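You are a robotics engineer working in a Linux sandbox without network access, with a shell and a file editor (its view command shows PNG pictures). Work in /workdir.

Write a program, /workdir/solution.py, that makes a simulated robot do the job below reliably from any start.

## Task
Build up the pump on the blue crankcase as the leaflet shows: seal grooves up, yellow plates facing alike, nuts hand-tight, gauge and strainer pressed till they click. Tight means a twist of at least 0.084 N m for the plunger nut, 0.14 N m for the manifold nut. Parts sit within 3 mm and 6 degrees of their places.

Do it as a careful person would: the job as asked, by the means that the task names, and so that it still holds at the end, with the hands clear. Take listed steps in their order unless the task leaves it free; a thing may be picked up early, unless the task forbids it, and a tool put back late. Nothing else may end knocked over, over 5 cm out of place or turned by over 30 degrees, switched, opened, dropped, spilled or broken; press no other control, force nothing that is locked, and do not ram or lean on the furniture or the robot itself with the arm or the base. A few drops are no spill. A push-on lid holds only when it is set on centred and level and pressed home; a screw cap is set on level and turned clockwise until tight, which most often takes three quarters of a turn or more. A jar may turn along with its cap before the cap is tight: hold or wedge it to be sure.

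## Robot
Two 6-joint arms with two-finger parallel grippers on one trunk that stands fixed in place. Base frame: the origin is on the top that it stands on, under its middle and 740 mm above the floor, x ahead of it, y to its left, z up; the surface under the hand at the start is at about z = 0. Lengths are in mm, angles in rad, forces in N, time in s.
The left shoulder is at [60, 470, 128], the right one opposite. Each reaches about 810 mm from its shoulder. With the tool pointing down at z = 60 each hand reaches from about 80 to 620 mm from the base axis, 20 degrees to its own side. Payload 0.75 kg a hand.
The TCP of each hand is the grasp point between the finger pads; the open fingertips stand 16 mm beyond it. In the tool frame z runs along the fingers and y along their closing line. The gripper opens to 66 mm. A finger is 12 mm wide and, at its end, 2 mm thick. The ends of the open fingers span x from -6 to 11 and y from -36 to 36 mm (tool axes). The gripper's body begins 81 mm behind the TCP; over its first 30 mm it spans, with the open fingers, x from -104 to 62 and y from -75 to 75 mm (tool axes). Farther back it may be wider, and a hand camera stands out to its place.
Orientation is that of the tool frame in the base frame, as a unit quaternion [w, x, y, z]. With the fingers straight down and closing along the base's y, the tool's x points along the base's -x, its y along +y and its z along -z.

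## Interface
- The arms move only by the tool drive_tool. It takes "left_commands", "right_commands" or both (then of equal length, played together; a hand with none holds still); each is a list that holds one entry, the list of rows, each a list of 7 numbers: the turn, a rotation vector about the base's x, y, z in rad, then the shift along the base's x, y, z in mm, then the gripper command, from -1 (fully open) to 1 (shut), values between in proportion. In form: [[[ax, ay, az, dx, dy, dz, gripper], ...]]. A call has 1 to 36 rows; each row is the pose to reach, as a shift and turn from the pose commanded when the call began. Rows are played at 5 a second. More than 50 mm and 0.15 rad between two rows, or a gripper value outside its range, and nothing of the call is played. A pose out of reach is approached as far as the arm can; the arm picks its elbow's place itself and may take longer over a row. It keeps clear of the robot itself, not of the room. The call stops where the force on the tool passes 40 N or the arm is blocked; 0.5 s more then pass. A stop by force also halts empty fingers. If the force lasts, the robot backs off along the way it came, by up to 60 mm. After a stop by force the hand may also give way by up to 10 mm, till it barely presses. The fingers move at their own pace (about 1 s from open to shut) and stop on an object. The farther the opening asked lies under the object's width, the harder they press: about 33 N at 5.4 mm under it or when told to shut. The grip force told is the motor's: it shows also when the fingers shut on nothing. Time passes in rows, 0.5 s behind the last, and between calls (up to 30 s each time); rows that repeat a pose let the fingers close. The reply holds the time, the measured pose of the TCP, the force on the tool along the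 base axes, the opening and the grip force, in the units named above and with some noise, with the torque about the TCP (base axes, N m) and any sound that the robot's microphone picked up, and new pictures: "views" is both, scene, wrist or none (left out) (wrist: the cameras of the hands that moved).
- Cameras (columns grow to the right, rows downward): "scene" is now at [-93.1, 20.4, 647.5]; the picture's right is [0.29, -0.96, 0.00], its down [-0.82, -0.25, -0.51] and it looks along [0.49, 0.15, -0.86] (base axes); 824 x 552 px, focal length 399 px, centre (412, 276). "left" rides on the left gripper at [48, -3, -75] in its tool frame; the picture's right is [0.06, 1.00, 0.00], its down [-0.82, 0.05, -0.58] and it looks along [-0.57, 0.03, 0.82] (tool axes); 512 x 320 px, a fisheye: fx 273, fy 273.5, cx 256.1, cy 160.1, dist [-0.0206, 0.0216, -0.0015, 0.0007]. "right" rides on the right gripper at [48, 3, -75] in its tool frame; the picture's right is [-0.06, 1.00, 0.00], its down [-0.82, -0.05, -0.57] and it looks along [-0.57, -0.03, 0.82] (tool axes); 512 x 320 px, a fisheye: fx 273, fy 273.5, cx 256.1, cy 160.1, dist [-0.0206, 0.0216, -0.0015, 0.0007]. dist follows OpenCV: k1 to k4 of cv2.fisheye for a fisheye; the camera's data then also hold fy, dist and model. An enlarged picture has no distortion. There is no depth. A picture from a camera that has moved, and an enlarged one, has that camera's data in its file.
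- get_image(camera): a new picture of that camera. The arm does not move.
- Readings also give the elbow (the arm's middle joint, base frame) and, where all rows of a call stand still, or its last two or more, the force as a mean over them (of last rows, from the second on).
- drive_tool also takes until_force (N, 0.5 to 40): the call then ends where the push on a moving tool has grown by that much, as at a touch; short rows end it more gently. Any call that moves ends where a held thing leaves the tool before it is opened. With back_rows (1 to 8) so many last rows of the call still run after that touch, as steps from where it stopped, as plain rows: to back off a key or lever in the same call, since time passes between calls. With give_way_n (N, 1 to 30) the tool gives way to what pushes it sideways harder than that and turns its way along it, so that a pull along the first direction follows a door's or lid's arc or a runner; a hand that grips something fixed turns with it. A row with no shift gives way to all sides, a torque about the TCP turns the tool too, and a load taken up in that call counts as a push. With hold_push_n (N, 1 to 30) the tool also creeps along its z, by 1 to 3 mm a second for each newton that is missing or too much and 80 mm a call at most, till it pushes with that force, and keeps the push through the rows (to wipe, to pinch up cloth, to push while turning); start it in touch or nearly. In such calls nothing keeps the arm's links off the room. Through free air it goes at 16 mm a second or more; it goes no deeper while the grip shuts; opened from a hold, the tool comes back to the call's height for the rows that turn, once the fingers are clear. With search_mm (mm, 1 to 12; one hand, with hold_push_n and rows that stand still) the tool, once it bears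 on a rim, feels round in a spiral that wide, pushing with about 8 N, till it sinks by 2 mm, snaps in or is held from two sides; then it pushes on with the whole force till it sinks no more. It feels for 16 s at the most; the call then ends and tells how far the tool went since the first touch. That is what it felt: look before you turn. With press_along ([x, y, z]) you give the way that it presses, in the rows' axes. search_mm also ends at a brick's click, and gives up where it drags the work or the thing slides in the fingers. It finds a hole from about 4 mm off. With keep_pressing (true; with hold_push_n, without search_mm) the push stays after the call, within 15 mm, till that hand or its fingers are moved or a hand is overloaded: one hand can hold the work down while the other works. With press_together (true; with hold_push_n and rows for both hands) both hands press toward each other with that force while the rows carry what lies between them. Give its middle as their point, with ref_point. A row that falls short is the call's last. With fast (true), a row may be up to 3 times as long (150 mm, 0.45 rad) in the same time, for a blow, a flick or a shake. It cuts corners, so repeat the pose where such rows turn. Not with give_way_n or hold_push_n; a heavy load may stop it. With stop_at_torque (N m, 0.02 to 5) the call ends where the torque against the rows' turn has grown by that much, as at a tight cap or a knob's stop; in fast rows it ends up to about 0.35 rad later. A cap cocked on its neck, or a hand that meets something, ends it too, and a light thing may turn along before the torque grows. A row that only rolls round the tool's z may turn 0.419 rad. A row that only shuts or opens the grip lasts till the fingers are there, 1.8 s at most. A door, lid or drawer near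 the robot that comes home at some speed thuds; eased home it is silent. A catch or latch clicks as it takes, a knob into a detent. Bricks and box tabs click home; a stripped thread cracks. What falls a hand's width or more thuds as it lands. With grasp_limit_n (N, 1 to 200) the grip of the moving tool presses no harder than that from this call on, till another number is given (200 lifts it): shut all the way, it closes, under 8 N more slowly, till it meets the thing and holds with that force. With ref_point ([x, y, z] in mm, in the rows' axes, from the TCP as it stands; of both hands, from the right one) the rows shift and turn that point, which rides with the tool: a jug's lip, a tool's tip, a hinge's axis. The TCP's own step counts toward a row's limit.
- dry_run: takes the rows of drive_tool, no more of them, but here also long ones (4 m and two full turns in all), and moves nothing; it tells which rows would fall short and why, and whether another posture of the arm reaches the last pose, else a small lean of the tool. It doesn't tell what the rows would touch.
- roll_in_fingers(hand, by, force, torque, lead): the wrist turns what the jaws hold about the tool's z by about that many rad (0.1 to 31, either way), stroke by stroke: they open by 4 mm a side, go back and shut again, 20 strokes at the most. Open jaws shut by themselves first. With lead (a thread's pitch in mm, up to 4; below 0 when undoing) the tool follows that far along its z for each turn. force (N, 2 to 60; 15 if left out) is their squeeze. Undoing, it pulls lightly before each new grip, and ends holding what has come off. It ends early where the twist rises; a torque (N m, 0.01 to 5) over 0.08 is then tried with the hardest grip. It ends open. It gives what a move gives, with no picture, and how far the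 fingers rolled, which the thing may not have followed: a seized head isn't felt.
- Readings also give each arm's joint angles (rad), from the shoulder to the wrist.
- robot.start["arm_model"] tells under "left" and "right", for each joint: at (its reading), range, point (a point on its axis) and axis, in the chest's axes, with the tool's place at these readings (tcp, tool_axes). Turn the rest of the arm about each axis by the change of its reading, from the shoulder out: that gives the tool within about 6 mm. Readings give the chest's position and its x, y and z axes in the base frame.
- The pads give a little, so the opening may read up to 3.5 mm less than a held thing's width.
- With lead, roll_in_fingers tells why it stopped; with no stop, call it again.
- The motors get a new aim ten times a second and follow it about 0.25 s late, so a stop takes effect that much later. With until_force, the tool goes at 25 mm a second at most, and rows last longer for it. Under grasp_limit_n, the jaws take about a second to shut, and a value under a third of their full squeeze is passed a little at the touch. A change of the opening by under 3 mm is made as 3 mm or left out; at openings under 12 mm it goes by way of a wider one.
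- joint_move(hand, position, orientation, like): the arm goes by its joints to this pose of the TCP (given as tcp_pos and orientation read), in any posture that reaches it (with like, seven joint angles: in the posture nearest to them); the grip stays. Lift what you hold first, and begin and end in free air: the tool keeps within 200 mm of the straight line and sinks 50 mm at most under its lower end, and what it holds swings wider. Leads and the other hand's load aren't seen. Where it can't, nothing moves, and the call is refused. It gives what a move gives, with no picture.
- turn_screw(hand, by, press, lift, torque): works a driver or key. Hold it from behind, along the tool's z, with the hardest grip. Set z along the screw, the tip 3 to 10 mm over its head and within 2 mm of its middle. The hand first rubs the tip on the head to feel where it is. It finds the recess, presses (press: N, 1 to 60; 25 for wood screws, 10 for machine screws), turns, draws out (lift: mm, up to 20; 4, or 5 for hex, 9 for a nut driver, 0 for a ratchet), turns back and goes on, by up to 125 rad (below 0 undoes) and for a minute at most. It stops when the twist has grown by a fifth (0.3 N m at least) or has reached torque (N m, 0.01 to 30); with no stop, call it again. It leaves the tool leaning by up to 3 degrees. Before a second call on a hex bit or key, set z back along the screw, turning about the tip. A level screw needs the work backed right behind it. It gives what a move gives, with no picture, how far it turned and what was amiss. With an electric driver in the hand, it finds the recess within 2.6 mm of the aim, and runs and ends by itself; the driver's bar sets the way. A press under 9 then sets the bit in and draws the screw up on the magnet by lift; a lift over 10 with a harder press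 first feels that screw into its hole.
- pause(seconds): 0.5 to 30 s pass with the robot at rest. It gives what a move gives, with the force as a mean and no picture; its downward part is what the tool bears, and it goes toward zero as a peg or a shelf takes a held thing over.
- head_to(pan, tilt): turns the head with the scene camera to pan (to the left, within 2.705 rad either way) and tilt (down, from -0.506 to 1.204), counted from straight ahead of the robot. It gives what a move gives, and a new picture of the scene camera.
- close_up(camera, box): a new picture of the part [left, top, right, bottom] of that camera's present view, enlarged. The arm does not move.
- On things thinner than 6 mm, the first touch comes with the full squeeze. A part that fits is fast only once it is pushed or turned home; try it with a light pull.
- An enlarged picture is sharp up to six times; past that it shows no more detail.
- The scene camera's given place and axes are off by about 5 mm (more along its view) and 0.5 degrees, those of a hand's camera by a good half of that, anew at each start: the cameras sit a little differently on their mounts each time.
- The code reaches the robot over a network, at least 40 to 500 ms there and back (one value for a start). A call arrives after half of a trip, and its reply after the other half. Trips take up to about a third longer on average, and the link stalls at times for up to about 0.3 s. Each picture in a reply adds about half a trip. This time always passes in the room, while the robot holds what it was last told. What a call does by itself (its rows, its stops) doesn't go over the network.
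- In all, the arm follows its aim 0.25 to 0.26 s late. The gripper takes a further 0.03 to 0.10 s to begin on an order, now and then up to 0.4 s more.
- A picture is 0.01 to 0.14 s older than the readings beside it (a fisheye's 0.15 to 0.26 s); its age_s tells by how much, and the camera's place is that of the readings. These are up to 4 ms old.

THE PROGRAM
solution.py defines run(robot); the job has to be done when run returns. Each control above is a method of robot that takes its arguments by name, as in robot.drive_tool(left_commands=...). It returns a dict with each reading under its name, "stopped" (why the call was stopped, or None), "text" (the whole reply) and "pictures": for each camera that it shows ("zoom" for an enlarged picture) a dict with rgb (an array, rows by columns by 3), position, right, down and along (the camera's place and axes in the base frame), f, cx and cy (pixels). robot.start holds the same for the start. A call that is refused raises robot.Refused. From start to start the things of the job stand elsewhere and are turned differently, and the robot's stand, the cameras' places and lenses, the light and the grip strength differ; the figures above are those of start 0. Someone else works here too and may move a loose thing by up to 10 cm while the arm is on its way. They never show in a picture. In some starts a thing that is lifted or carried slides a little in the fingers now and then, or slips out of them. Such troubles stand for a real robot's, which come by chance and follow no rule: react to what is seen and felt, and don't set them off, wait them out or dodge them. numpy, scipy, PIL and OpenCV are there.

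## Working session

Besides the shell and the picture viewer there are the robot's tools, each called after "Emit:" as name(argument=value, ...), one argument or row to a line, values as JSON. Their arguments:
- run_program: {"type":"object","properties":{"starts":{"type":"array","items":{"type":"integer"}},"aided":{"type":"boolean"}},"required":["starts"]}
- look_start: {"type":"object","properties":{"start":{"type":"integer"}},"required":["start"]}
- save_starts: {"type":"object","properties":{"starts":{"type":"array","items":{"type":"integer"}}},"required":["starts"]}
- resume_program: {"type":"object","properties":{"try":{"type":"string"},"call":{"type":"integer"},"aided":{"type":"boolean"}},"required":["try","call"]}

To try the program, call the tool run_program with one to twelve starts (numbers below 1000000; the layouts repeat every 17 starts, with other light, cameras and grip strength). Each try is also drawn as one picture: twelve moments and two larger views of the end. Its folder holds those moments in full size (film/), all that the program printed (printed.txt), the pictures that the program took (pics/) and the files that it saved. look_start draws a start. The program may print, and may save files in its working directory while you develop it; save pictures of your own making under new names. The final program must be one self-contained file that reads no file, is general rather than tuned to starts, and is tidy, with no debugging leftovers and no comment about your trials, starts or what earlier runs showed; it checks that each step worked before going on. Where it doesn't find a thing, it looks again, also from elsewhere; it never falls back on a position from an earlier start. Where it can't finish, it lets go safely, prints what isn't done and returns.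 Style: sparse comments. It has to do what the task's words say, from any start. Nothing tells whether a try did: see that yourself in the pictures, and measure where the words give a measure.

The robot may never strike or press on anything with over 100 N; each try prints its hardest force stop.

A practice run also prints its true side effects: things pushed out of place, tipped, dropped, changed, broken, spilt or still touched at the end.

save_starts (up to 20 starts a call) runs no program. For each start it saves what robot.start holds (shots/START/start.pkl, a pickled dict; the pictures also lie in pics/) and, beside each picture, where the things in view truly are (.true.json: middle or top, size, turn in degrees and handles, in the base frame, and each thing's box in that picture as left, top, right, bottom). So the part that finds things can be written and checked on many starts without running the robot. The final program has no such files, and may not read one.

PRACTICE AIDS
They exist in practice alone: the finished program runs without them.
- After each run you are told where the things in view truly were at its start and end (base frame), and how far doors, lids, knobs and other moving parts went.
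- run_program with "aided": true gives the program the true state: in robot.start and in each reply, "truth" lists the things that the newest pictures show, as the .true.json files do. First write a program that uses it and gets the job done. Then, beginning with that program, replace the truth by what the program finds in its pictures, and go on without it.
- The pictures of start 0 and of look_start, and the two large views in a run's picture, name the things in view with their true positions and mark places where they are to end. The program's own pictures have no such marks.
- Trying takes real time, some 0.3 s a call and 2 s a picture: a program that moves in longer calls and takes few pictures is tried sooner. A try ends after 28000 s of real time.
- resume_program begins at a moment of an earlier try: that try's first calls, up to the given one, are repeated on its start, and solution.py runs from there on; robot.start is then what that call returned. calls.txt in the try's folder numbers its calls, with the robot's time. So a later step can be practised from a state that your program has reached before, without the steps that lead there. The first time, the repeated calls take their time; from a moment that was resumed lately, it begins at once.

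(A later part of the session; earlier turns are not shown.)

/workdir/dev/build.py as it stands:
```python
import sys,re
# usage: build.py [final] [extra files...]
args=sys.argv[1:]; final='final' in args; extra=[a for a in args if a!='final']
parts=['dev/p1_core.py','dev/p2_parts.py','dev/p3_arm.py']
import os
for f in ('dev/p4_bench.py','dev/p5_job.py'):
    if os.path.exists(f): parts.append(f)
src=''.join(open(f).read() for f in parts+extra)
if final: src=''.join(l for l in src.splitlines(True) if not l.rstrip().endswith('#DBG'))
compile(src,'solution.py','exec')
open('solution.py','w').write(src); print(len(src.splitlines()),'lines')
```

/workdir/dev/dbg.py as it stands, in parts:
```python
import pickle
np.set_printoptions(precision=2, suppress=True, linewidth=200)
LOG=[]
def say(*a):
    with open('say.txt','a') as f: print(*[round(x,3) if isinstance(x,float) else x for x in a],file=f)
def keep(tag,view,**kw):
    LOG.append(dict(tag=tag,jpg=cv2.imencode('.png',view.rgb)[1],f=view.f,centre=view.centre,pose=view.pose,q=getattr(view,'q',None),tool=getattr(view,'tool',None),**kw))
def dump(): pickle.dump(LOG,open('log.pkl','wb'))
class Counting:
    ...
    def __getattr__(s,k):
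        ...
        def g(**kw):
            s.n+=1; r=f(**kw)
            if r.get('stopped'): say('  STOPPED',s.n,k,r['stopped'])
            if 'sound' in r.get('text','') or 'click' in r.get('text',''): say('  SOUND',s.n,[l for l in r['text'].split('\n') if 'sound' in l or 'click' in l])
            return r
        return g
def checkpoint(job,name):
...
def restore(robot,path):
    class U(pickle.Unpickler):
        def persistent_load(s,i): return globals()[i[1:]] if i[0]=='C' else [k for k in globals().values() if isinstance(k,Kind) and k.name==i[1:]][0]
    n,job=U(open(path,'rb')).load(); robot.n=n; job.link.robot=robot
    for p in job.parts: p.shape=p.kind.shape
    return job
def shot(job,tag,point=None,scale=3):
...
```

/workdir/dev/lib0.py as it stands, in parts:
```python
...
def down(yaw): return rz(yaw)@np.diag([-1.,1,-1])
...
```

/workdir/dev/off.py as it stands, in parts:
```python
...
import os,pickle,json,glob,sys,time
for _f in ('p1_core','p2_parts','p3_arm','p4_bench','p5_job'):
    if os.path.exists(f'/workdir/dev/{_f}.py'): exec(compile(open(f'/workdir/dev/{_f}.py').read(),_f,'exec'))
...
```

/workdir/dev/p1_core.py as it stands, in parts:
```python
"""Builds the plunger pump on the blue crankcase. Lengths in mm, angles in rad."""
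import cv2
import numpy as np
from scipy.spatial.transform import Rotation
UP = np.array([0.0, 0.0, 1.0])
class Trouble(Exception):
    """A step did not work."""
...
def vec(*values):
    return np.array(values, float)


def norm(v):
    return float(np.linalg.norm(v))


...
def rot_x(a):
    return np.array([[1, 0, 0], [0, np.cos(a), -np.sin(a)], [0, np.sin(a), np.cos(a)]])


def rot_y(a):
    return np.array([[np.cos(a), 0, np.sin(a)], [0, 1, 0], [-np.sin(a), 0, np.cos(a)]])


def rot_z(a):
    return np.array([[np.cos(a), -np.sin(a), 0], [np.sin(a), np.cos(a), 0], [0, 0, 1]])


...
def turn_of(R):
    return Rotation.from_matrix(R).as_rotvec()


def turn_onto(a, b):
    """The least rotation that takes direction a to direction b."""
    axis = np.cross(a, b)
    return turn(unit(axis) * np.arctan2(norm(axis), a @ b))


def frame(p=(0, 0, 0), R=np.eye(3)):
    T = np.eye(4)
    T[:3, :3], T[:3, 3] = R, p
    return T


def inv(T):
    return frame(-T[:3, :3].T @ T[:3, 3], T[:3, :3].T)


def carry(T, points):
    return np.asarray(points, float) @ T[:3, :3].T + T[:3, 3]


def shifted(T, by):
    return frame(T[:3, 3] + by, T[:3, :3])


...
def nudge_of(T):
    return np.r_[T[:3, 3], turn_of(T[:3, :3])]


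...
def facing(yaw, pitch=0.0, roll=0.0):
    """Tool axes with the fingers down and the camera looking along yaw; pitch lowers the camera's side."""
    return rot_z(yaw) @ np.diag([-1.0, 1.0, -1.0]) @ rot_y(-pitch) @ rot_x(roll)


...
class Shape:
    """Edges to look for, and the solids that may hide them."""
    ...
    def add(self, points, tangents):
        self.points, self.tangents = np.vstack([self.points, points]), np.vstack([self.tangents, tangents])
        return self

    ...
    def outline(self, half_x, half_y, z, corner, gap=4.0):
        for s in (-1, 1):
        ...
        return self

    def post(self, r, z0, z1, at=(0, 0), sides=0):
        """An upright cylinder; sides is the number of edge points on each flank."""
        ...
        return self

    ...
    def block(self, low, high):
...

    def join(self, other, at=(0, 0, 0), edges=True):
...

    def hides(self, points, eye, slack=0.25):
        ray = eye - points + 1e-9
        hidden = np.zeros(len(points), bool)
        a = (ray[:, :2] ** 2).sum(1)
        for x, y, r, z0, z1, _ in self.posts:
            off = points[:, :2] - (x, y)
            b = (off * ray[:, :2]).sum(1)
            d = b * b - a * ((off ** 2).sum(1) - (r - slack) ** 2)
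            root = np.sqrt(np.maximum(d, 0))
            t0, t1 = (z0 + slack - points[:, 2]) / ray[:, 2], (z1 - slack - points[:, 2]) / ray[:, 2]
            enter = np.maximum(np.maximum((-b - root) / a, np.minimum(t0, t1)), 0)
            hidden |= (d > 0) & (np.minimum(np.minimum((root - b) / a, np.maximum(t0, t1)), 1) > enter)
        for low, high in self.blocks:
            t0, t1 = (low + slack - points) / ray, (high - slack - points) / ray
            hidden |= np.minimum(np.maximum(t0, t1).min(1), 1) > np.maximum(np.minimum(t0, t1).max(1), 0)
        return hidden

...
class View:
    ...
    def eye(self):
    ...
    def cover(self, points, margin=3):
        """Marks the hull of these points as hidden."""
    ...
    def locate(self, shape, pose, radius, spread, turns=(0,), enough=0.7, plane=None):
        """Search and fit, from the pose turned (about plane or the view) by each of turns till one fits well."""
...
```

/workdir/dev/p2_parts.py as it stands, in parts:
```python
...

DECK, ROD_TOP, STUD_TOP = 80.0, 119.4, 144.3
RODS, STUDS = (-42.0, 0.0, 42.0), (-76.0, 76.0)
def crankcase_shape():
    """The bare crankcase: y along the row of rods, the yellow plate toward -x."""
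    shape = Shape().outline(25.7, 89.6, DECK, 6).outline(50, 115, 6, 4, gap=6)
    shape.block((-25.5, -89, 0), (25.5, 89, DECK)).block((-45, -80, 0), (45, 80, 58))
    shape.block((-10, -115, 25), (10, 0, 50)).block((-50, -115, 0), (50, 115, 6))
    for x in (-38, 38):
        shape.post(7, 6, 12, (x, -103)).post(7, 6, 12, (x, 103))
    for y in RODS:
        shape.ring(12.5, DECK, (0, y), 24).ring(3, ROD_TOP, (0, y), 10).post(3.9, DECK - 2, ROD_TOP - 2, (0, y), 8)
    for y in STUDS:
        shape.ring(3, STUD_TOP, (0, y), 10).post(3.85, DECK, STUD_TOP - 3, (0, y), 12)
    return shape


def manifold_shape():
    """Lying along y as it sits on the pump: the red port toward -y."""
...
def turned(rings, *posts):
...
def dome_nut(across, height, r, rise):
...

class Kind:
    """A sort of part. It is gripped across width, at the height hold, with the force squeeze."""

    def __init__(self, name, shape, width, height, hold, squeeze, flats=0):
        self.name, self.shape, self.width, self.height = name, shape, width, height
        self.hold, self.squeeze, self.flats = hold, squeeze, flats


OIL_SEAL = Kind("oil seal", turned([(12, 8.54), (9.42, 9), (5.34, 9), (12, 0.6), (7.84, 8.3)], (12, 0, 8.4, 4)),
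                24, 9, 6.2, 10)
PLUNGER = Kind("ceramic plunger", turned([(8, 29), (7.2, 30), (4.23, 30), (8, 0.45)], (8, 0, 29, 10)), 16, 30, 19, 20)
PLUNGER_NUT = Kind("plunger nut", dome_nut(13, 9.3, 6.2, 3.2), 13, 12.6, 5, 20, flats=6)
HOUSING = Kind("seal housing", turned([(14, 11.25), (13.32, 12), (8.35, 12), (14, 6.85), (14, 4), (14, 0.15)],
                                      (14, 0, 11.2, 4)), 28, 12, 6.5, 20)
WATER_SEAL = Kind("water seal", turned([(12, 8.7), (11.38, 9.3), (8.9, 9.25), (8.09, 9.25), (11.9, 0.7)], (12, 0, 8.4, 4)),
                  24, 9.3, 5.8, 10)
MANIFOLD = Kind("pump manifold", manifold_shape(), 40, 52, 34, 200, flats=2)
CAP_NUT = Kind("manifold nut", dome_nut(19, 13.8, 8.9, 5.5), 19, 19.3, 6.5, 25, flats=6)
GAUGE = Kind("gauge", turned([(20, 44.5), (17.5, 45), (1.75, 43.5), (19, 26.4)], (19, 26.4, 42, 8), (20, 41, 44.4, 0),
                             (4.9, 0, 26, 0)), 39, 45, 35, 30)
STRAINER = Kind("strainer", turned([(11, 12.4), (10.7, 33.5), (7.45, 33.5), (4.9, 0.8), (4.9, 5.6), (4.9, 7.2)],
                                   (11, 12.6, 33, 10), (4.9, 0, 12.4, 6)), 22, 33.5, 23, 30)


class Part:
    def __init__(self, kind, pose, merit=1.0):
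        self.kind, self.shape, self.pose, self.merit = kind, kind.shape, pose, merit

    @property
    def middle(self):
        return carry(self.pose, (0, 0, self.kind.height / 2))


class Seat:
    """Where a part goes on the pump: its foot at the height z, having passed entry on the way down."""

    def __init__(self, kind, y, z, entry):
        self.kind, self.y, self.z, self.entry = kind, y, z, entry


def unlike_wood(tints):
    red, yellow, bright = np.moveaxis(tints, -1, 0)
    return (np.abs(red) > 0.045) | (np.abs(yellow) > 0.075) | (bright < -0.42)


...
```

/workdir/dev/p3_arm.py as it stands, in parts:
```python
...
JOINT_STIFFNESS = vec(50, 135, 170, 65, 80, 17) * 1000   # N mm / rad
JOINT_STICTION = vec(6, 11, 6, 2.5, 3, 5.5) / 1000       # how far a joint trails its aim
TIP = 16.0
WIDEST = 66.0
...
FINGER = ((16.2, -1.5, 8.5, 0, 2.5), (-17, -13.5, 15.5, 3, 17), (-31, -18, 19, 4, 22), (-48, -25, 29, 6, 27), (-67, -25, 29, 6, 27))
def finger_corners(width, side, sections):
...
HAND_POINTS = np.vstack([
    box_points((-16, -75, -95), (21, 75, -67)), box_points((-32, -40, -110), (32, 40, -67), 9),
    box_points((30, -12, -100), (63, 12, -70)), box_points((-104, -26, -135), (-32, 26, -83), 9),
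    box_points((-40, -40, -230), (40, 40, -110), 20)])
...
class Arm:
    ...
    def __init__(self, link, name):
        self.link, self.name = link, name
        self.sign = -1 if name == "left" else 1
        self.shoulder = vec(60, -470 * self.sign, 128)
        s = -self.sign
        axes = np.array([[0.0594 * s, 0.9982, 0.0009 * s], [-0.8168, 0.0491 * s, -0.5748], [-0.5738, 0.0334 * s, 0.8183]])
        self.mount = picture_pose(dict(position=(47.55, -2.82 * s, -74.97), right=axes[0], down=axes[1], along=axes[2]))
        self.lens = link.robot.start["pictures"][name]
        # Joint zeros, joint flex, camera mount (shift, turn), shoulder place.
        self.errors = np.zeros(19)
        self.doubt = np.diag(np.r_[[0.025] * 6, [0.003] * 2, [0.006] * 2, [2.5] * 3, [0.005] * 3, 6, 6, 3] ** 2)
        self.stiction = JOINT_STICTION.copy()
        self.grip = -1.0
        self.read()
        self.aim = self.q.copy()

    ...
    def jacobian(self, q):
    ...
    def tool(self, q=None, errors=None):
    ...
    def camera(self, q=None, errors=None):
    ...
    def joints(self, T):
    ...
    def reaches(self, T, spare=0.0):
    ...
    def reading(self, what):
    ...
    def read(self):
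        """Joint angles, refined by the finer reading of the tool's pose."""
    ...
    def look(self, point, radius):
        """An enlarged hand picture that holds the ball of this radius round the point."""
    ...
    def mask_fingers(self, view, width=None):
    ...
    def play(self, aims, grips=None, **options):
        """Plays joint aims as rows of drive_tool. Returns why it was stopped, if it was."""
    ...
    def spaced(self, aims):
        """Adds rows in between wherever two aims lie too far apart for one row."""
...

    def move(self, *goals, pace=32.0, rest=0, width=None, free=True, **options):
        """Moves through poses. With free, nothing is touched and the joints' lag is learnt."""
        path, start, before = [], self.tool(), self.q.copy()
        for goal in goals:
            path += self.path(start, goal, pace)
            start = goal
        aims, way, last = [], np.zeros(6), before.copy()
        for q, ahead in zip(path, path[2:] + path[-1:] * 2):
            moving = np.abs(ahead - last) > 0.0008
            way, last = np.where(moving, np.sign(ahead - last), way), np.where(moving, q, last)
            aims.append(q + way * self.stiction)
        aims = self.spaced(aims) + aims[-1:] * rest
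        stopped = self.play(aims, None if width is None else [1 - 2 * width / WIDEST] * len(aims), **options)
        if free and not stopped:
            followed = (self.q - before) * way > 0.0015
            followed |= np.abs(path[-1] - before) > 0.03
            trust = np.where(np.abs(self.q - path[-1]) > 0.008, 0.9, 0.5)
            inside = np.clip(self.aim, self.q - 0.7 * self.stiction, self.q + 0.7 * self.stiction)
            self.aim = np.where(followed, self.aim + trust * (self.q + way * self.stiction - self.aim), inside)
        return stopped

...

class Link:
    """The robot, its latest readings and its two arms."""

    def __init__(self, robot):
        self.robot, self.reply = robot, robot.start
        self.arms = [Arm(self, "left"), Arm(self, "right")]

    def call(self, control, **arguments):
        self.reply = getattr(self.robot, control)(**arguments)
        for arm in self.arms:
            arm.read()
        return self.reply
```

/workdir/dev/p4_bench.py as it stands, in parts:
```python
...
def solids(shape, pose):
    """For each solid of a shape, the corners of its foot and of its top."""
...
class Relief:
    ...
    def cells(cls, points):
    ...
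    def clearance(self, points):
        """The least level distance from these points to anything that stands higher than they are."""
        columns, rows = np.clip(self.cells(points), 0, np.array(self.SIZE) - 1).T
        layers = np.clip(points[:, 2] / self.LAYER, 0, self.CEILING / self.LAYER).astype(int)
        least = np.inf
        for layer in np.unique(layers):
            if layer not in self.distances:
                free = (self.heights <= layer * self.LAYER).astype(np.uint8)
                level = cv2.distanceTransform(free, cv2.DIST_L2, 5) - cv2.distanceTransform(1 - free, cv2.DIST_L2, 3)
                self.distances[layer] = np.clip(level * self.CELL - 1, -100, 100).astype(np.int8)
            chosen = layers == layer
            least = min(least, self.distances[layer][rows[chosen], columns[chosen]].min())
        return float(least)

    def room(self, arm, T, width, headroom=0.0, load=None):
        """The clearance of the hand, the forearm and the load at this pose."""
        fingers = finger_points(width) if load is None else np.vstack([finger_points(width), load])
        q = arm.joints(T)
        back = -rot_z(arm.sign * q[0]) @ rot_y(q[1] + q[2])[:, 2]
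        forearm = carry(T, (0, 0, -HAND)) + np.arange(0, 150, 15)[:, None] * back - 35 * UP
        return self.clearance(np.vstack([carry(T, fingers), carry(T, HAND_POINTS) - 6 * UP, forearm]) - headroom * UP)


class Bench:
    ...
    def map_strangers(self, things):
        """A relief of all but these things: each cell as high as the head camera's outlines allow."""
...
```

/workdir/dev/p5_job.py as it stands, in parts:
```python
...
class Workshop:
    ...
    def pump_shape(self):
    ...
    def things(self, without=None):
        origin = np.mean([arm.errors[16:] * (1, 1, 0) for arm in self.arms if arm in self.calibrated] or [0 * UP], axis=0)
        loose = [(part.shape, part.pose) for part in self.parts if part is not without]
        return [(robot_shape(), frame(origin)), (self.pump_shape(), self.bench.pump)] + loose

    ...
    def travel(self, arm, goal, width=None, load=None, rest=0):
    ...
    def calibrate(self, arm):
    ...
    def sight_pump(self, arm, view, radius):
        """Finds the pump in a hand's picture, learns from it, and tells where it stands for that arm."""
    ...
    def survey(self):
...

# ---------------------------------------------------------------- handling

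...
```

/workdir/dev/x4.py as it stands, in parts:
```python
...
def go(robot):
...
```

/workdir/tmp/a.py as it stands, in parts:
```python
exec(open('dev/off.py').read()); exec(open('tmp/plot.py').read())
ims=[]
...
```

View /workdir/tmp/o.png

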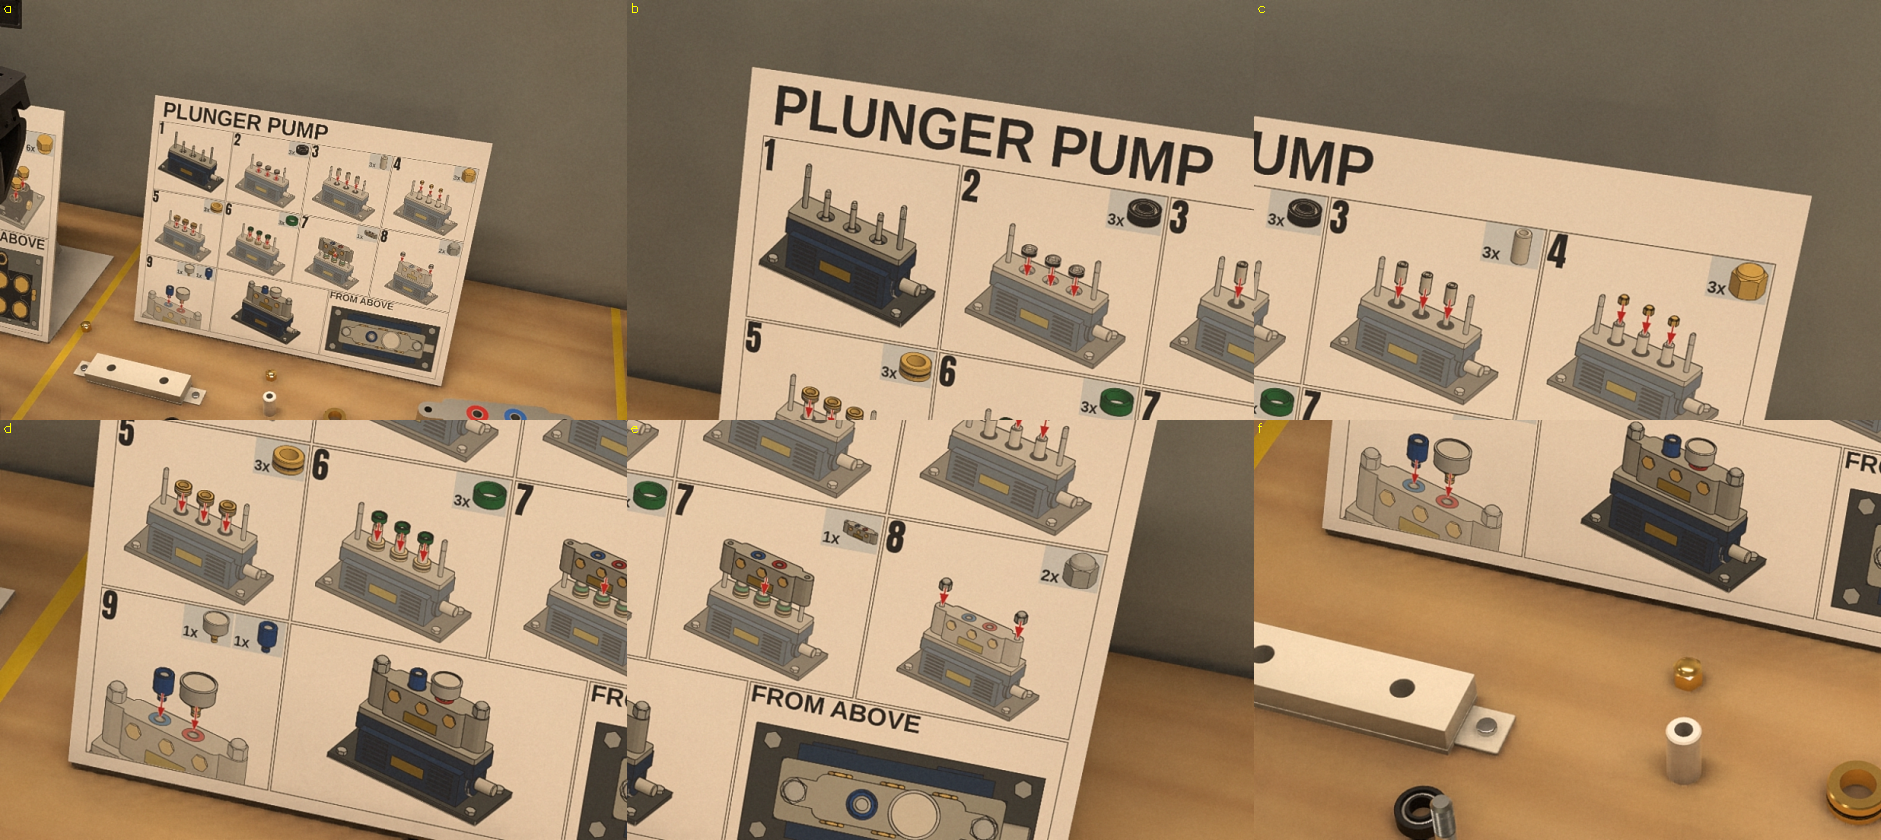

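```bash
cd /workdir && python - <<'EOF'
import re
def sub(f,a,b,n=1):
    s=open(f).read(); assert a in s,(f,a); open(f,'w').write(s.replace(a,b) if n==0 else s.replace(a,b,n))
f='dev/p2_parts.py'
sub(f,"DECK, ROD_TOP, STUD_TOP = 80.0, 119.4, 144.3","DECK, ROD_TOP, STUD_TOP = 82.0, 121.4, 146.3")
sub(f,".outline(50, 115, 6, 4, gap=6)",".outline(50, 115, 8, 4, gap=6)")
sub(f,"""(25.5, 89, DECK)).block((-45, -80, 0), (45, 80, 58))
    shape.block((-10, -115, 25), (10, 0, 50)).block((-50, -115, 0), (50, 115, 6))""","""(25.5, 89, DECK - 1.2)).block((-45, -80, 0), (45, 80, 60))
    shape.block((-10, -115, 27), (10, 0, 52)).block((-50, -115, 0), (50, 115, 8))""")
sub(f,"shape.post(7, 6, 12, (x, -103)).post(7, 6, 12, (x, 103))","shape.post(7, 8, 14, (x, -103)).post(7, 8, 14, (x, 103))")
f='dev/p1_core.py'
sub(f,"import cv2\n","import itertools\n\nimport cv2\n")
sub(f,"    def hides(self,",'''    def squashed(self, scale):
        """Pressed along y to this share of its width, and bulging along x."""
        shape, stretch = Shape(), vec(1.8 - 0.8 * scale, scale, 1)
        shape.posts = [(x, y, r * scale, *rest) for x, y, r, *rest in self.posts]
        return shape.add(self.points * stretch, self.tangents * stretch)

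    def hides(self,''')
f='dev/p3_arm.py'
sub(f,"TIP = 16.0","JOINT_JITTER = vec(1.7, 2.2, 2, 1.3, 2, 2) / 1000        # how well a joint stops where it is sent\nTIP = 16.0")
s=open(f).read()
a=s.index("    def move(self"); b=s.index("class Link")
s=s[:a]+'''    def move(self, *goals, pace=32.0, rest=0, free=True, **options):
        """Moves through poses. With free, nothing is touched and the joints' lag is learnt."""
        path, start, before = [], self.tool(), self.q.copy()
        for goal in goals:
            path += self.path(start, goal, pace)
            start = goal
        aims, way, last = [], np.zeros(6), before.copy()
        for q, ahead in zip(path, path[2:] + path[-1:] * 2):
            moving = np.abs(ahead - last) > 0.0015
            way, last = np.where(moving, np.sign(ahead - last), way), np.where(moving, q, last)
            aims.append(q + way * JOINT_STICTION)
        stopped = self.play(self.spaced(aims) + aims[-1:] * rest, **options)
        if free and not stopped:
            self.learn_lag(before, way, np.abs(path[-1] - before) > 0.03)
        return stopped

    def learn_lag(self, before, way, slid=False):
        """Puts each joint's aim where its lag shows it to be: the true aim can't be read."""
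        slid = slid | ((self.q - before) * way > 0.0012)
        error = self.q + way * JOINT_STICTION - self.aim
        trailing = self.aim + np.where(np.abs(error) > 0.006, 0.85, 0.4) * error
        stuck = np.clip(self.aim, self.q - 0.75 * JOINT_STICTION, self.q + 0.75 * JOINT_STICTION)
        self.aim = np.where(slid, trailing, stuck)

    def miss(self, goal, point):
        """The shift of a point of the tool, and the turn, that are left to the goal."""
        T = self.tool()
        return np.r_[carry(goal, point) - carry(T, point), turn_of(goal[:3, :3] @ T[:3, :3].T)]

    def lever(self, point):
        J = self.jacobian(self.q)
        J[:3] += np.cross(J[3:].T, self.tool()[:3, :3] @ point).T
        return J

    def inch(self, goal, point, leeway, free=True):
        """A small step toward the goal, by those joints that make it with the least jitter."""
        J, miss = self.lever(point) / leeway[:, None], self.miss(goal, point) / leeway
        best, least = None, np.inf
        for chosen in list(itertools.product((0, 1), repeat=6))[1:]:
            step = np.linalg.lstsq(J * chosen, miss, rcond=None)[0] * chosen
            cost = norm(J @ step - miss) ** 2 + norm(J * chosen * JOINT_JITTER) ** 2
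            if cost < least:
                best, least = step, cost
        before, way = self.q.copy(), np.sign(best)
        stopped = self.play(self.spaced([self.q + best + way * JOINT_STICTION]) + [self.q + best + way * JOINT_STICTION])
        if free and not stopped:
            self.learn_lag(before, way)
        return stopped

    def settle(self, goal, point, leeway, tries=10):
        """Inches till a point of the tool is within the leeway: level, in height, in tilt and in yaw."""
        leeway = np.repeat(leeway, (2, 1, 2, 1))
        for k in range(tries + 1):
            miss = self.miss(goal, point) / leeway
            if max(norm(miss[:2]), abs(miss[2]), norm(miss[3:5]), abs(miss[5])) < 1 + 0.06 * max(0, k - 4):
                say("    settled", k, miss * leeway * (1, 1, 1, 1e3, 1e3, 1e3))  #DBG
                return True
            if k == tries or self.inch(goal, point, leeway):
                say("    NOT settled", k, miss * leeway * (1, 1, 1, 1e3, 1e3, 1e3))  #DBG
                return False

    def lower(self, goal, point, leeway):
        """Inches down, pushing with a few newtons at most. Returns the height left to go."""
        leeway, stalled = np.repeat(leeway, (2, 1, 2, 1)), 0
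        left = -self.miss(goal, point)[2]
        while left > 0.8 and stalled < 3:
            step = min(left, 3) + 2.5 * stalled
            if self.inch(shifted(goal, (left - step) * UP), point, leeway, free=False):
                stalled = 3
            before, left = left, -self.miss(goal, point)[2]
            stalled = stalled + 1 if before - left < 0.5 else 0
            say("    lower", self.miss(goal, point)[:3], self.reading("wrist_force"))  #DBG
        return left

    def strain(self, force, point):
        """How far the aims must lead the joints for a point of the tool to push down with this force."""
        torque = self.lever(point)[2] * -force
        return torque / JOINT_STIFFNESS + np.clip(torque / JOINT_STIFFNESS, -0.5 * JOINT_STICTION, 0.5 * JOINT_STICTION)

    def press(self, force, point):
        """Pushes down with about this force, then rests. Tells whether something clicked."""
        lead = self.strain(force, point)
        count = int(force / 2.5) + 1
        self.play([self.q + lead * k / count for k in range(1, count + 1)] + [self.q + lead] * 3)
        clicked = self.link.heard("click")
        say("    press", force, self.reading("wrist_force"), self.tool()[:3, 3], clicked)  #DBG
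        self.play(self.spaced([self.q.copy()]))
        return clicked or self.link.heard("click")

    def jaws(self, width, rows=1, **options):
        """Works the fingers, with the arm at rest where it is."""
        aims = self.spaced([self.q.copy()]) + [self.q.copy()] * rows
        self.play(aims, [self.grip] * (len(aims) - rows) + [np.clip(1 - 2 * width / WIDEST, -1, 1)] * rows, **options)


'''+s[b:]
s=s.replace("        self.stiction = JOINT_STICTION.copy()\n","")
s+='''
    def heard(self, sound):
        return any(sound in line for line in self.reply.get("text", "").lower().splitlines() if "sound" in line)
'''
open(f,'w').write(s)
f='dev/p4_bench.py'
sub(f,'''        columns, rows = np.clip(self.cells(points)''','''        if points[:, 2].min() < -8:
            return -100.0
        columns, rows = np.clip(self.cells(points)''')
f='dev/p5_job.py'
s=open(f).read()
a=s.index("# ---------------------------------------------------------------- handling")
open(f,'w').write(s[:a].rstrip()+"\n")
EOF
grep -n "sound\|click" -i runs/0*/calls.txt | head -5; sed -n 1,5p runs/014_start0/calls.txt | cut -c1-300
```

```text
1 2.0 s drive_tool
2 3.4 s drive_tool
3 4.5 s head_to
4 4.6 s get_image
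5 4.8 s close_up
```

```bash
cd /workdir && cat > dev/p6_handle.py <<'EOF'


# ---------------------------------------------------------------- planning a carry

GAP = 5.5   # between each open finger and the part
LYING = rot_y(np.pi / 2)
SPINS = np.arange(24) * np.pi / 12


def spun(pose, angles):
    return [pose @ frame(R=rot_z(angle)) for angle in angles]


def corners_of(kind):
    return np.vstack(solids(kind.shape, np.eye(4)))


def lowest_tip(T, width):
    return min(carry(T, finger_corners(width, side, FINGER[:1]))[:, 2].min() for side in (-1, 1))


def resting(kind, spot, posture):
    """The poses in which a part can rest on a spot of the table."""
    if posture == 0:
        centred = frame(UP * kind.girth / 2, LYING) @ frame(-UP * kind.height / 2)
    else:
        centred = frame() if posture > 0 else frame(UP * kind.height, rot_y(np.pi))
    return [pose @ centred for pose in spun(frame((spot[0], spot[1], 0)), SPINS)]


class Plan:
    """A carry: the arm, its pose in the part's frame, and the part's poses before and after."""

    def __init__(self, arm, grip, source, target, merit):
        self.arm, self.grip, self.source, self.target, self.merit = arm, grip, source, target, merit


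class Planner(Workshop):
    """Chooses arms, grips and places."""

    def rate(self, arm, T, relief, width, rise, floor=0.0):
        """How good a pose is to work at, coming from rise above it."""
        if T[2, 2] > -0.3 or not (arm.reaches(T, 0.06) and arm.reaches(shifted(T, rise * UP), 0.02)):
            return -np.inf
        q, room = arm.joints(T), relief.room(arm, T, width, floor=floor)
        strain = 12 * max(0, 0.9 - q[2]) + 3 * max(0, abs(q[5]) - 2.2) + 3 * max(0, abs(q[3]) - 1.2)
        return min(room, 6) + 0.2 * np.clip(room, 0, 14) - strain if room > 0 else -np.inf

    def grips(self, part, leans):
        kind, up = part.kind, part.pose[2, :3]
        for lean in leans:
            for spin in (-np.pi / 2, np.pi / 2) if kind is MANIFOLD else (0,):
                hold = kind.hold if part.posture > 0 or kind is STRAINER else kind.height / 2
                grip = frame(hold * UP, facing(spin, lean)) @ frame(-vec(1 if kind.flats == 6 else 3.5, 0, TIP - 3))
                if part.posture:
                    grip = shifted(grip, up * max(0, 2.2 - lowest_tip(part.level_pose() @ grip, kind.width)))
                yield grip, lean

    def best_source(self, arm, part, grip, relief, near=None):
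        kind = part.kind
        count = 1 if kind is MANIFOLD else 2 if part.posture == 0 else kind.flats or 24
        rated = []
        for pose in spun(part.level_pose(), np.arange(count) * 2 * np.pi / count):
            T = pose @ grip
            merit = self.rate(arm, T, relief, min(WIDEST, kind.width + 2 * GAP), 45)
            rated.append((merit - (0 if near is None else 2 * np.abs(arm.joints(T) - near).max()), pose))
        return max(rated, key=lambda pair: pair[0])

    def plan(self, part, targets, leans, rise, floor=0.0):
        """The best way to take the part to one of these poses, or None."""
        relief, best = self.relief(part), None
        for arm in self.arms:
            for grip, lean in self.grips(part, leans):
                cost = 12 * abs(lean - leans[0]) + 2 * (arm not in self.calibrated)
                if best and best.merit > 17.6 - cost:
                    continue
                merit, source = self.best_source(arm, part, grip, relief)
                if merit > -np.inf:
                    merits = [self.rate(arm, target @ grip, relief, part.kind.width + 9, rise, floor) for target in targets]
                    merit += max(merits) - cost
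                    if merit > (best.merit if best else -np.inf):
                        best = Plan(arm, grip, source, targets[np.argmax(merits)], merit)
        return best

    def plan_to_seat(self, part, seat):
        kind = part.kind
        if part.posture < 0 or (part.posture == 0 and kind.flats):
            return None
        leans = [lean for lean in (0, 0.2, -0.2, 0.4, -0.4, -0.6, 0.6, -0.8) if abs(lean) <= kind.lean]
        targets = spun(self.bench.pump @ seat.pose, [0] if kind is MANIFOLD else SPINS)
        return self.plan(part, targets, leans if part.posture else (-0.9, -0.75, -1.05, -1.2), seat.entry - seat.z + 12, seat.floor)

    def plan_to_table(self, part, seat):
        """A carry to a free spot from which the part can go on to its seat."""
        kind, relief = part.kind, self.relief(part)
        posture = 0 if part.posture < 0 or kind is STRAINER else 1
        leans = {(1, 1): (0, 0.2, -0.2, 0.4, -0.4, -0.6, 0.6, -0.8), (0, 0): (-1.57, -1.3, -1.0, -1.85),
                 (0, 1): (-0.8, -0.65, -0.95), (1, 0): (-0.8, -0.65, -0.95), (-1, 0): (-2.35, 2.35)}[part.posture, posture]
        spots = [vec(x, y, 1) for x in range(120, 461, 15) for y in range(-240, 241, 15)]
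        spots.sort(key=lambda spot: np.hypot(spot[0] - 165, 0.5 * spot[1]))
        tried = []
        for spot in spots:
            if len(tried) == 12 or any(norm(spot - other) < 40 for other in tried):
                continue
            targets = [pose for pose in resting(kind, spot, posture)
                       if relief.clearance(carry(pose, corners_of(kind)) * (1, 1, 0)) > 20 and relief.clearance(spot[None]) > 30]
            if not targets:
                continue
            tried.append(spot)
            if kind is MANIFOLD or posture == 0:
                targets = [pose for pose in targets[::2] if self.plan_to_seat(Part(kind, pose, part), seat) or part.posture < 0]
            elif not self.plan_to_seat(Part(kind, targets[0], part), seat):
                continue
            plan = self.plan(part, targets, leans, 45) if targets else None
            if plan:
                return plan
        return None


# ---------------------------------------------------------------- handling

# Leeways of a pose: level, in height, in tilt and in yaw.
ROUGH, NEAT, EXACT = vec(1.5, 3, 0.03, 0.04), vec(1.0, 0.8, 0.025, 0.03), vec(0.45, 1.5, 0.018, 0.04)
PECKS = [(0, 0), (0, 0)] + [(r * np.cos(a), r * np.sin(a)) for r in (1.0, 1.9) for a in r + np.arange(5) * 2.513]


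class Lost(Trouble):
    """A part is not where it should be."""


class Handler(Planner):
    """Picks parts up and puts them down."""

    def see(self, arm, part, radius):
        """Measures a part on the table with the hand's camera."""
        kind, up = part.kind, np.abs(part.pose[2, :3])
        view = arm.look(part.middle, radius + 0.7 * kind.size)
        arm.mask_fingers(view)
        turns = (0, 0.1, -0.1, 0.2, -0.2) if part.posture == 0 else {0: (0,), 2: (0, 0.04, -0.04), 6: (0, 0.26, -0.26, 0.52)}[kind.flats]
        fit = view.locate(kind.shape, part.level_pose(), radius, np.r_[3 - up, 0.003 + 0.2 * up], turns, 0.9, UP)
        keep("see", view, fit=fit.pose, share=fit.share, kind=kind.name, arm=arm.name, width=arm.width)  #DBG
        say("  see", kind.name, fit.pose[:3, 3], "moved", fit.pose[:3, 3] - part.pose[:3, 3], fit.share)  #DBG
        if fit.share < 0.5:
            raise Lost(f"the {kind.name} is not where it was")
        part.pose = fit.pose

    def in_hand(self, arm, kind, held):
        """Measures the held part; its pose in the tool's frame."""
        if abs(arm.width + 1.5 - kind.width) > 4:
            raise Lost(f"the {kind.name} is not in the hand")
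        view = arm.look(carry(arm.tool() @ held, UP * kind.height / 2), 8 + 0.6 * kind.size)
        arm.mask_fingers(view)
        shape = kind.shape.squashed(min(1, (arm.width + 0.45) / kind.width)) if kind in (OIL_SEAL, WATER_SEAL) else kind.shape
        across = np.abs(held[1, :3])
        spread = np.r_[2 - 1.5 * across, 0.012 + 0.001 * kind.size * across]
        fit = view.locate(shape, view.tool @ held, 5, spread, plane=(view.tool @ held)[:3, 2])
        found = inv(view.tool) @ fit.pose
        keep("held", view, fit=fit.pose, share=fit.share, kind=kind.name, arm=arm.name, width=arm.width, held=held)  #DBG
        say("  held", found[:3, 3], "change", nudge_of(inv(held) @ found) * (1, 1, 1, 57, 57, 57), fit.share, arm.width)  #DBG
        return found if fit.share > 0.35 else held

    def above(self, part, T, gap):
        top = carry(part.pose, corners_of(part.kind))[:, 2].max()
        return shifted(T, UP * (top + gap - lowest_tip(T, part.kind.width)))

    def pick(self, part, plan):
        """Takes the part off the table. Returns its pose in the tool's frame."""
        arm, kind = plan.arm, part.kind
        pad = carry(inv(plan.grip), UP * kind.hold)
        self.calibrate(arm)
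        self.travel(arm, self.above(part, plan.source @ plan.grip, 25), min(WIDEST, kind.width + 2 * GAP), rest=2)
        for radius in (22, 6):
            self.see(arm, part, radius)
            merit, source = self.best_source(arm, part, plan.grip, self.relief(part), arm.q)
            if merit == -np.inf:
                raise Trouble(f"no room to grip the {kind.name}")
            goal = source @ plan.grip
            hover = self.above(part, goal, 7)
            if radius > 6:
                turning = norm(arm.miss(goal, pad)[3:]) > 0.15
                self.travel(arm, hover, rest=2) if turning else arm.move(hover, pace=8, rest=2)
        arm.settle(hover, pad, ROUGH)
        arm.move(shifted(goal, UP), pace=4, rest=1)
        arm.settle(goal, pad, NEAT)
        held = inv(arm.tool()) @ source
        arm.jaws(0, 2, grasp_limit_n=kind.squeeze)
        say("  shut", arm.width, arm.reading("gripper_force"), arm.miss(goal, pad)[:3], self.link.reply["time"])  #DBG
        self.parts.remove(part)
        arm.move(self.above(part, goal, 20), pace=8, rest=2)
        return self.in_hand(arm, kind, shifted(held, (0, -held[1, 3], 0)))

    def let_go(self, arm, kind, top):
        arm.jaws(min(WIDEST, kind.width + 9), 2)
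        T = arm.tool()
        arm.move(shifted(T, UP * (top + 8 - lowest_tip(T, arm.width))), pace=8, rest=2)

    def set_down(self, part, plan, held):
        arm, kind = plan.arm, part.kind
        part.pose = plan.target
        self.travel(arm, shifted(plan.target @ inv(held), 25 * UP), load=carry(held, corners_of(kind)), rest=2)
        held = self.in_hand(arm, kind, held)
        goal, foot = plan.target @ inv(held), held[:3, 3]
        arm.move(shifted(goal, 5 * UP), pace=5, rest=1)
        arm.settle(shifted(goal, 4 * UP), foot, vec(3, 2, 0.015, 0.05))
        arm.lower(shifted(goal, -3 * UP), foot, ROUGH)
        say("  down", (arm.tool() @ held)[:3, 3], "target", plan.target[:3, 3])  #DBG
        part.pose = arm.tool() @ held
        self.parts.append(part)
        self.let_go(arm, kind, carry(part.pose, corners_of(kind))[:, 2].max())
        self.see(arm, part, 8)

    def find_pump(self, arm, kind=None, held=None):
        """The pump's pose as this arm's camera finds it from where it is."""
        view = arm.look(carry(arm.tool(), (15, 0, 60)), 120)
        for corners in solids(kind.shape, view.tool @ held) if kind else []:
            view.cover(corners)
        pump = self.sight_pump(arm, view, 8)
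        say("  pump", None if pump is None else nudge_of(inv(self.bench.pump) @ pump) * (1, 1, 1, 57, 57, 57), LOG[-1]["share"])  #DBG
        return self.bench.pump if pump is None else pump

    def thread_on(self, seat, plan, held):
        """Brings the held part to its seat. Returns the tool's goal and the part's pose in the tool's frame."""
        arm, kind = plan.arm, seat.kind
        way = seat.entry - seat.z
        self.travel(arm, shifted(plan.target @ inv(held), (way + 10) * UP), load=carry(held, corners_of(kind)), rest=2)
        held = self.in_hand(arm, kind, held)
        target = self.find_pump(arm, kind, held) @ inv(self.bench.pump) @ plan.target
        leeway = vec(0.45, 1.5, 0.007, 0.005) if kind is MANIFOLD else EXACT
        for peck in PECKS:
            goal, foot = shifted(target @ inv(held), (*peck, 0)), held[:3, 3]
            arm.settle(shifted(goal, (way + 2) * UP), foot, leeway)
            left = arm.lower(shifted(goal, (way - seat.bite) * UP), foot, leeway)
            say("  peck", peck, left, self.link.reply["time"])  #DBG
            if left < 1.5:
                return target @ inv(held), held
            arm.move(shifted(goal, (way + 4) * UP), pace=4, rest=1)
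            held = self.in_hand(arm, kind, held)
        raise Trouble(f"the {kind.name} does not go on")

    def slide_home(self, arm, goal, foot):
        if arm.miss(goal, foot)[2] < -10:
            arm.move(shifted(goal, 5 * UP), pace=4, free=False)
        return arm.lower(shifted(goal, -2.5 * UP), foot, ROUGH) - 2.5

    def seated(self, arm, seat):
        """How much too high the part sits, as the hand's camera sees it; None where it isn't seen."""
        pose = self.bench.pump @ seat.pose
        view = arm.look(carry(pose, UP * seat.kind.height / 2), 20 + 0.6 * seat.kind.size)
        arm.mask_fingers(view)
        shape = Shape().join(self.pump_shape(), -seat.pose[:3, 3], edges=False).join(seat.kind.shape)
        shape.posts = [post for post in shape.posts if post[2] > 4 or True]
        fit = view.locate(seat.kind.shape, pose, 5, (0.7, 0.7, 4, 0.02, 0.02, 0.3))
        keep("seated", view, fit=fit.pose, share=fit.share, kind=seat.kind.name, arm=arm.name, width=arm.width, seat=(seat.y, seat.z), pump=self.bench.pump)  #DBG
        say("  seated", carry(inv(pose), fit.pose[:3, 3]), fit.share)  #DBG
EOF
python - <<'EOF'
def sub(f,a,b,n=1):
    s=open(f).read(); assert a in s,(f,a); open(f,'w').write(s.replace(a,b) if n==0 else s.replace(a,b,n))
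f='dev/p2_parts.py'
s=open(f).read()
a=s.index("class Kind:"); b=s.index("def unlike_wood")
s=s[:a]+'''class Kind:
    """A sort of part. It is gripped across width at the height hold, with the force squeeze, by a hand that may lean."""

    def __init__(self, name, shape, width, height, hold, squeeze, lean=0.4, flats=0):
        self.name, self.shape, self.width, self.height = name, shape, width, height
        self.hold, self.squeeze, self.lean, self.flats = hold, squeeze, lean, flats
        self.girth, self.size = width, max(height, 2 * np.abs(shape.points[:, :2]).max())


OIL_SEAL = Kind("oil seal", turned([(12, 8.54), (9.42, 9), (5.34, 9), (12, 0.6), (7.84, 8.3)], (12, 0, 8.4, 4)),
                24, 9, 6.2, 10)
PLUNGER = Kind("ceramic plunger", turned([(8, 29), (7.2, 30), (4.23, 30), (8, 0.45)], (8, 0, 29, 10)), 16, 30, 19, 20)
PLUNGER_NUT = Kind("plunger nut", dome_nut(13, 9.3, 6.2, 3.2), 13, 12.6, 5, 20, lean=0, flats=6)
HOUSING = Kind("seal housing", turned([(14, 11.25), (13.32, 12), (8.35, 12), (14, 6.85), (14, 4), (14, 0.15)],
                                      (14, 0, 11.2, 4)), 28, 12, 6.5, 20)
WATER_SEAL = Kind("water seal", turned([(12, 8.7), (11.38, 9.3), (8.9, 9.25), (8.09, 9.25), (11.9, 0.7)], (12, 0, 8.4, 4)),
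                  24, 9.3, 5.8, 10)
MANIFOLD = Kind("pump manifold", manifold_shape(), 40, 52, 34, 200, flats=2)
CAP_NUT = Kind("manifold nut", dome_nut(19, 13.8, 8.9, 5.5), 19, 19.3, 6.5, 25, lean=0, flats=6)
GAUGE = Kind("gauge", turned([(20, 44.5), (17.5, 45), (1.75, 43.5), (19, 26.4)], (19, 26.4, 42, 8), (20, 41, 44.4, 0),
                             (4.9, 0, 26, 0)), 39, 45, 35, 30, lean=0.8)
STRAINER = Kind("strainer", turned([(11, 12.4), (10.7, 33.5), (7.45, 33.5), (4.9, 0.8), (4.9, 5.6), (4.9, 7.2)],
                                   (11, 12.6, 33, 10), (4.9, 0, 12.4, 6)), 22, 33.5, 23, 30, lean=0.8)


class Part:
    """A loose part; the origin of its pose is the middle of its foot. It may stand in for another in a plan."""

    def __init__(self, kind, pose, instead=None):
        self.kind, self.pose, self.instead = kind, pose, instead

    @property
    def middle(self):
        return carry(self.pose, UP * self.kind.height / 2)

    @property
    def posture(self):
        """1 upright, 0 on its side, -1 upside down."""
        return round(self.pose[2, 2])

    def level_pose(self):
        """The pose made exactly upright or, for a part on its side, exactly level with its x down."""
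        if self.posture:
            R = turn_onto(self.pose[:3, 2], self.posture * UP) @ self.pose[:3, :3]
        else:
            R = rot_z(np.arctan2(self.pose[1, 2], self.pose[0, 2])) @ rot_y(np.pi / 2)
        return frame(self.middle, R) @ frame(-UP * self.kind.height / 2)


class Seat:
    """A part's place on the pump: its foot at the height z, with the fingers above floor.

    On the way down the foot meets its rod or hole at the height entry, and is surely on once it is bite lower."""

    def __init__(self, kind, y, z, floor, entry, bite):
        self.kind, self.y, self.z, self.floor, self.entry, self.bite = kind, y, z, floor, entry, bite
        self.pose = frame((0, y, z))


'''+s[b:]
open(f,'w').write(s)
f='dev/p4_bench.py'
sub(f,"width, headroom=0.0, load=None):","width, headroom=0.0, load=None, floor=0.0):")
sub(f,'''"""The clearance of the hand, the forearm and the load at this pose."""''','''"""The clearance of the hand, the forearm and the load at this pose; the fingers may come down to floor."""''')
sub(f,"""        return self.clearance(np.vstack([carry(T, fingers), carry(T, HAND_POINTS) - 6 * UP, forearm]) - headroom * UP)""",
"""        fingers = np.maximum(carry(T, fingers) - headroom * UP, (-np.inf, -np.inf, floor + self.LAYER if floor else 0))
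        return self.clearance(np.vstack([fingers, np.vstack([carry(T, HAND_POINTS) - 6 * UP, forearm]) - headroom * UP]))""")
sub(f,"points[:, 2].min() < -8","points[:, 2].min() < 0")
f='dev/p5_job.py'
sub(f,"        loose = [(part.shape, part.pose) for part in self.parts if part is not without]","        without = without and (without.instead or without)\n        loose = [(part.kind.shape, part.pose) for part in self.parts if part is not without]")
sub('dev/build.py',"('dev/p4_bench.py','dev/p5_job.py')","('dev/p4_bench.py','dev/p5_job.py','dev/p6_handle.py')")
sub('dev/off.py',"'p5_job')","'p5_job','p6_handle')")
sub('dev/off.py',"np.set_printoptions(","def say(*a): pass\ndef keep(*a,**k): pass\nnp.set_printoptions(")
f='dev/dbg.py'
sub(f,"    for p in job.parts: p.shape=p.kind.shape\n","")
s=open(f).read()
a=s.index("            if 'sound' in"); b=s.index("            return r")
s=s[:a]+"""            odd=[l for l in r.get('text','').split('\\n') if l.strip() and not l.startswith(('time','left_','right_','chest','head','left joints','right joints','stopped'))]
            if odd and k not in('close_up','get_image','head_to'): say('  TEXT',s.n,k,odd)
"""+s[b:]
open(f,'w').write(s)
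EOF
cat > dev/x5.py <<'EOF'

def run(robot):
    try: go(Counting(robot))
    finally: dump()
def setup(robot):
    w=Handler(robot); w.survey()
    K={k.name:k for k in (OIL_SEAL,PLUNGER,PLUNGER_NUT,HOUSING,WATER_SEAL,MANIFOLD)}
    for t in robot.start['truth']:
        x,y,_=t['centre']; p=vec(x+10-.012*y,y+6+.012*x,0); k=K[t['name']]
        w.parts.append(Part(k,frame(p,rot_z(np.radians(t['yaw']-(90 if k is MANIFOLD else 0))))))
    w.parts+=[Part(GAUGE,frame((200,196,0))),Part(CAP_NUT,frame((264,-119,0))),Part(STRAINER,frame((136,157,11),rot_x(np.pi/2)))]
    w.strangers=w.bench.map_strangers(w.things())
    for a in w.arms: w.calibrate(a)
    return w
def fetch(w,seat):
    while True:
        t=time.time()
        c=[(w.plan_to_seat(p,seat),p) for p in w.parts if p.kind is seat.kind]; d=[x for x in c if x[0]]
        if d:
            plan,part=max(d,key=lambda x:x[0].merit); say(seat.kind.name,seat.y,plan.arm.name,plan.merit,'lean',np.arccos(-plan.grip[2,2]),'t',w.link.reply['time'],'cpu',time.time()-t)
            return plan,w.pick(part,plan)
        part=c[0][1]; plan=w.plan_to_table(part,seat); say('RELAY',seat.kind.name,plan.arm.name,plan.merit,plan.target[:3,3],'lean',np.arccos(-plan.grip[2,2]),'cpu',time.time()-t)
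        w.set_down(part,plan,w.pick(part,plan))
def put(w,seat):
    plan,held=fetch(w,seat); arm=plan.arm
    goal,held=w.thread_on(seat,plan,held); left=w.slide_home(arm,goal,held[:3,3]); say('  home',left,arm.width)
    w.let_go(arm,seat.kind,max(seat.entry,seat.z+seat.kind.height)); w.seated(arm,seat); w.filled.append(seat)
import time
def go(robot):
    w=setup(robot); checkpoint(w,'cal')
    for y in RODS: put(w,Seat(OIL_SEAL,y,DECK-9,DECK,ROD_TOP,6))
    for y in RODS: put(w,Seat(PLUNGER,y,DECK,DECK,ROD_TOP,6))
    checkpoint(w,'plungers')
EOF
python dev/build.py dev/dbg.py dev/x5.py
```

```text
1397 lines
```

Emit:
run_program(
  starts=[0],
  aided=true,
)

```text
start 0: the program crashed; ended at 251 s after 144 calls; force stops 0; side effects: none; picture: runs/021_start0/film.png
truly, at the start (base frame, mm): oil seal middle [114.0, 195.0, 4.0], turned 106.0 degrees; ceramic plunger middle [358.0, 158.0, 15.0], turned -38.0 degrees; seal housing middle [74.0, 136.0, 6.0], turned 48.0 degrees; water seal middle [320.0, -45.0, 5.0], turned -178.0 degrees; oil seal middle [118.0, 340.0, 4.0], turned 164.0 degrees; ceramic plunger middle [278.0, 363.0, 15.0], turned -100.0 degrees; seal housing middle [430.0, 104.0, 6.0], turned -146.0 degrees; water seal middle [182.0, 28.0, 5.0], turned -80.0 degrees; oil seal middle [363.0, 287.0, 4.0], turned -81.0 degrees; ceramic plunger middle [422.0, 183.0, 15.0], turned 82.0 degrees; seal housing middle [294.0, -183.0, 6.0], turned 66.0 degrees; water seal middle [344.0, -103.0, 5.0], turned -30.0 degrees; pump manifold middle [453.0, -75.0, 26.0], turned 100.0 degrees; plunger nut middle [475.0, 198.0, 6.0], turned 56.0 degrees; plunger nut middle [484.0, 466.0, 6.0], turned 72.0 degrees; plunger nut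 middle [317.0, 377.0, 6.0], turned -56.0 degrees
truly, at the end (base frame, mm): oil seal middle [275.0, 108.0, 77.0], turned -149.0 degrees; ceramic plunger middle [358.0, 158.0, 15.0], turned -38.0 degrees; seal housing middle [74.0, 136.0, 6.0], turned 48.0 degrees; water seal middle [320.0, -45.0, 5.0], turned -178.0 degrees; oil seal middle [118.0, 340.0, 4.0], turned 164.0 degrees; ceramic plunger middle [278.0, 363.0, 15.0], turned -100.0 degrees; seal housing middle [430.0, 104.0, 6.0], turned -146.0 degrees; water seal middle [182.0, 28.0, 5.0], turned -80.0 degrees; oil seal middle [275.0, 150.0, 83.0], turned -149.0 degrees; ceramic plunger middle [422.0, 183.0, 15.0], turned 82.0 degrees; seal housing middle [294.0, -183.0, 6.0], turned 66.0 degrees; water seal middle [344.0, -103.0, 5.0], turned -30.0 degrees; pump manifold middle [453.0, -75.0, 26.0], turned 100.0 degrees; plunger nut middle [475.0, 198.0, 6.0], turned 56.0 degrees; plunger nut middle [484.0, 466.0, 6.0], turned 72.0 degrees; plunger nut middle [317.0, 377.0, 6.0], turned -56.0 degrees
Traceback (most recent call last):
  File "solution.py", line 1367, in run
    try: go(Counting(robot))
         ~~^^^^^^^^^^^^^^^^^
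  File "solution.py", line 1395, in go
    for y in RODS: put(w,Seat(OIL_SEAL,y,DECK-9,DECK,ROD_TOP,6))
                   ~~~^^^^^^^^^^^^^^^^^^^^^^^^^^^^^^^^^^^^^^^^^^
  File "solution.py", line 1389, in put
    plan,held=fetch(w,seat); arm=plan.arm
              ~~~~~^^^^^^^^
  File "solution.py", line 1385, in fetch
    return plan,w.pick(part,plan)
                ~~~~~~^^^^^^^^^^^
  File "solution.py", line 1258, in pick
    return self.in_hand(arm, kind, shifted(held, (0, -held[1, 3], 0)))
           ~~~~~~~~~~~~^^^^^^^^^^^^^^^^^^^^^^^^^^^^^^^^^^^^^^^^^^^^^^^
  File "solution.py", line 1218, in in_hand
    raise Lost(f"the {kind.name} is not in the hand")
<run_path>.Lost: the oil seal is not in the hand
```

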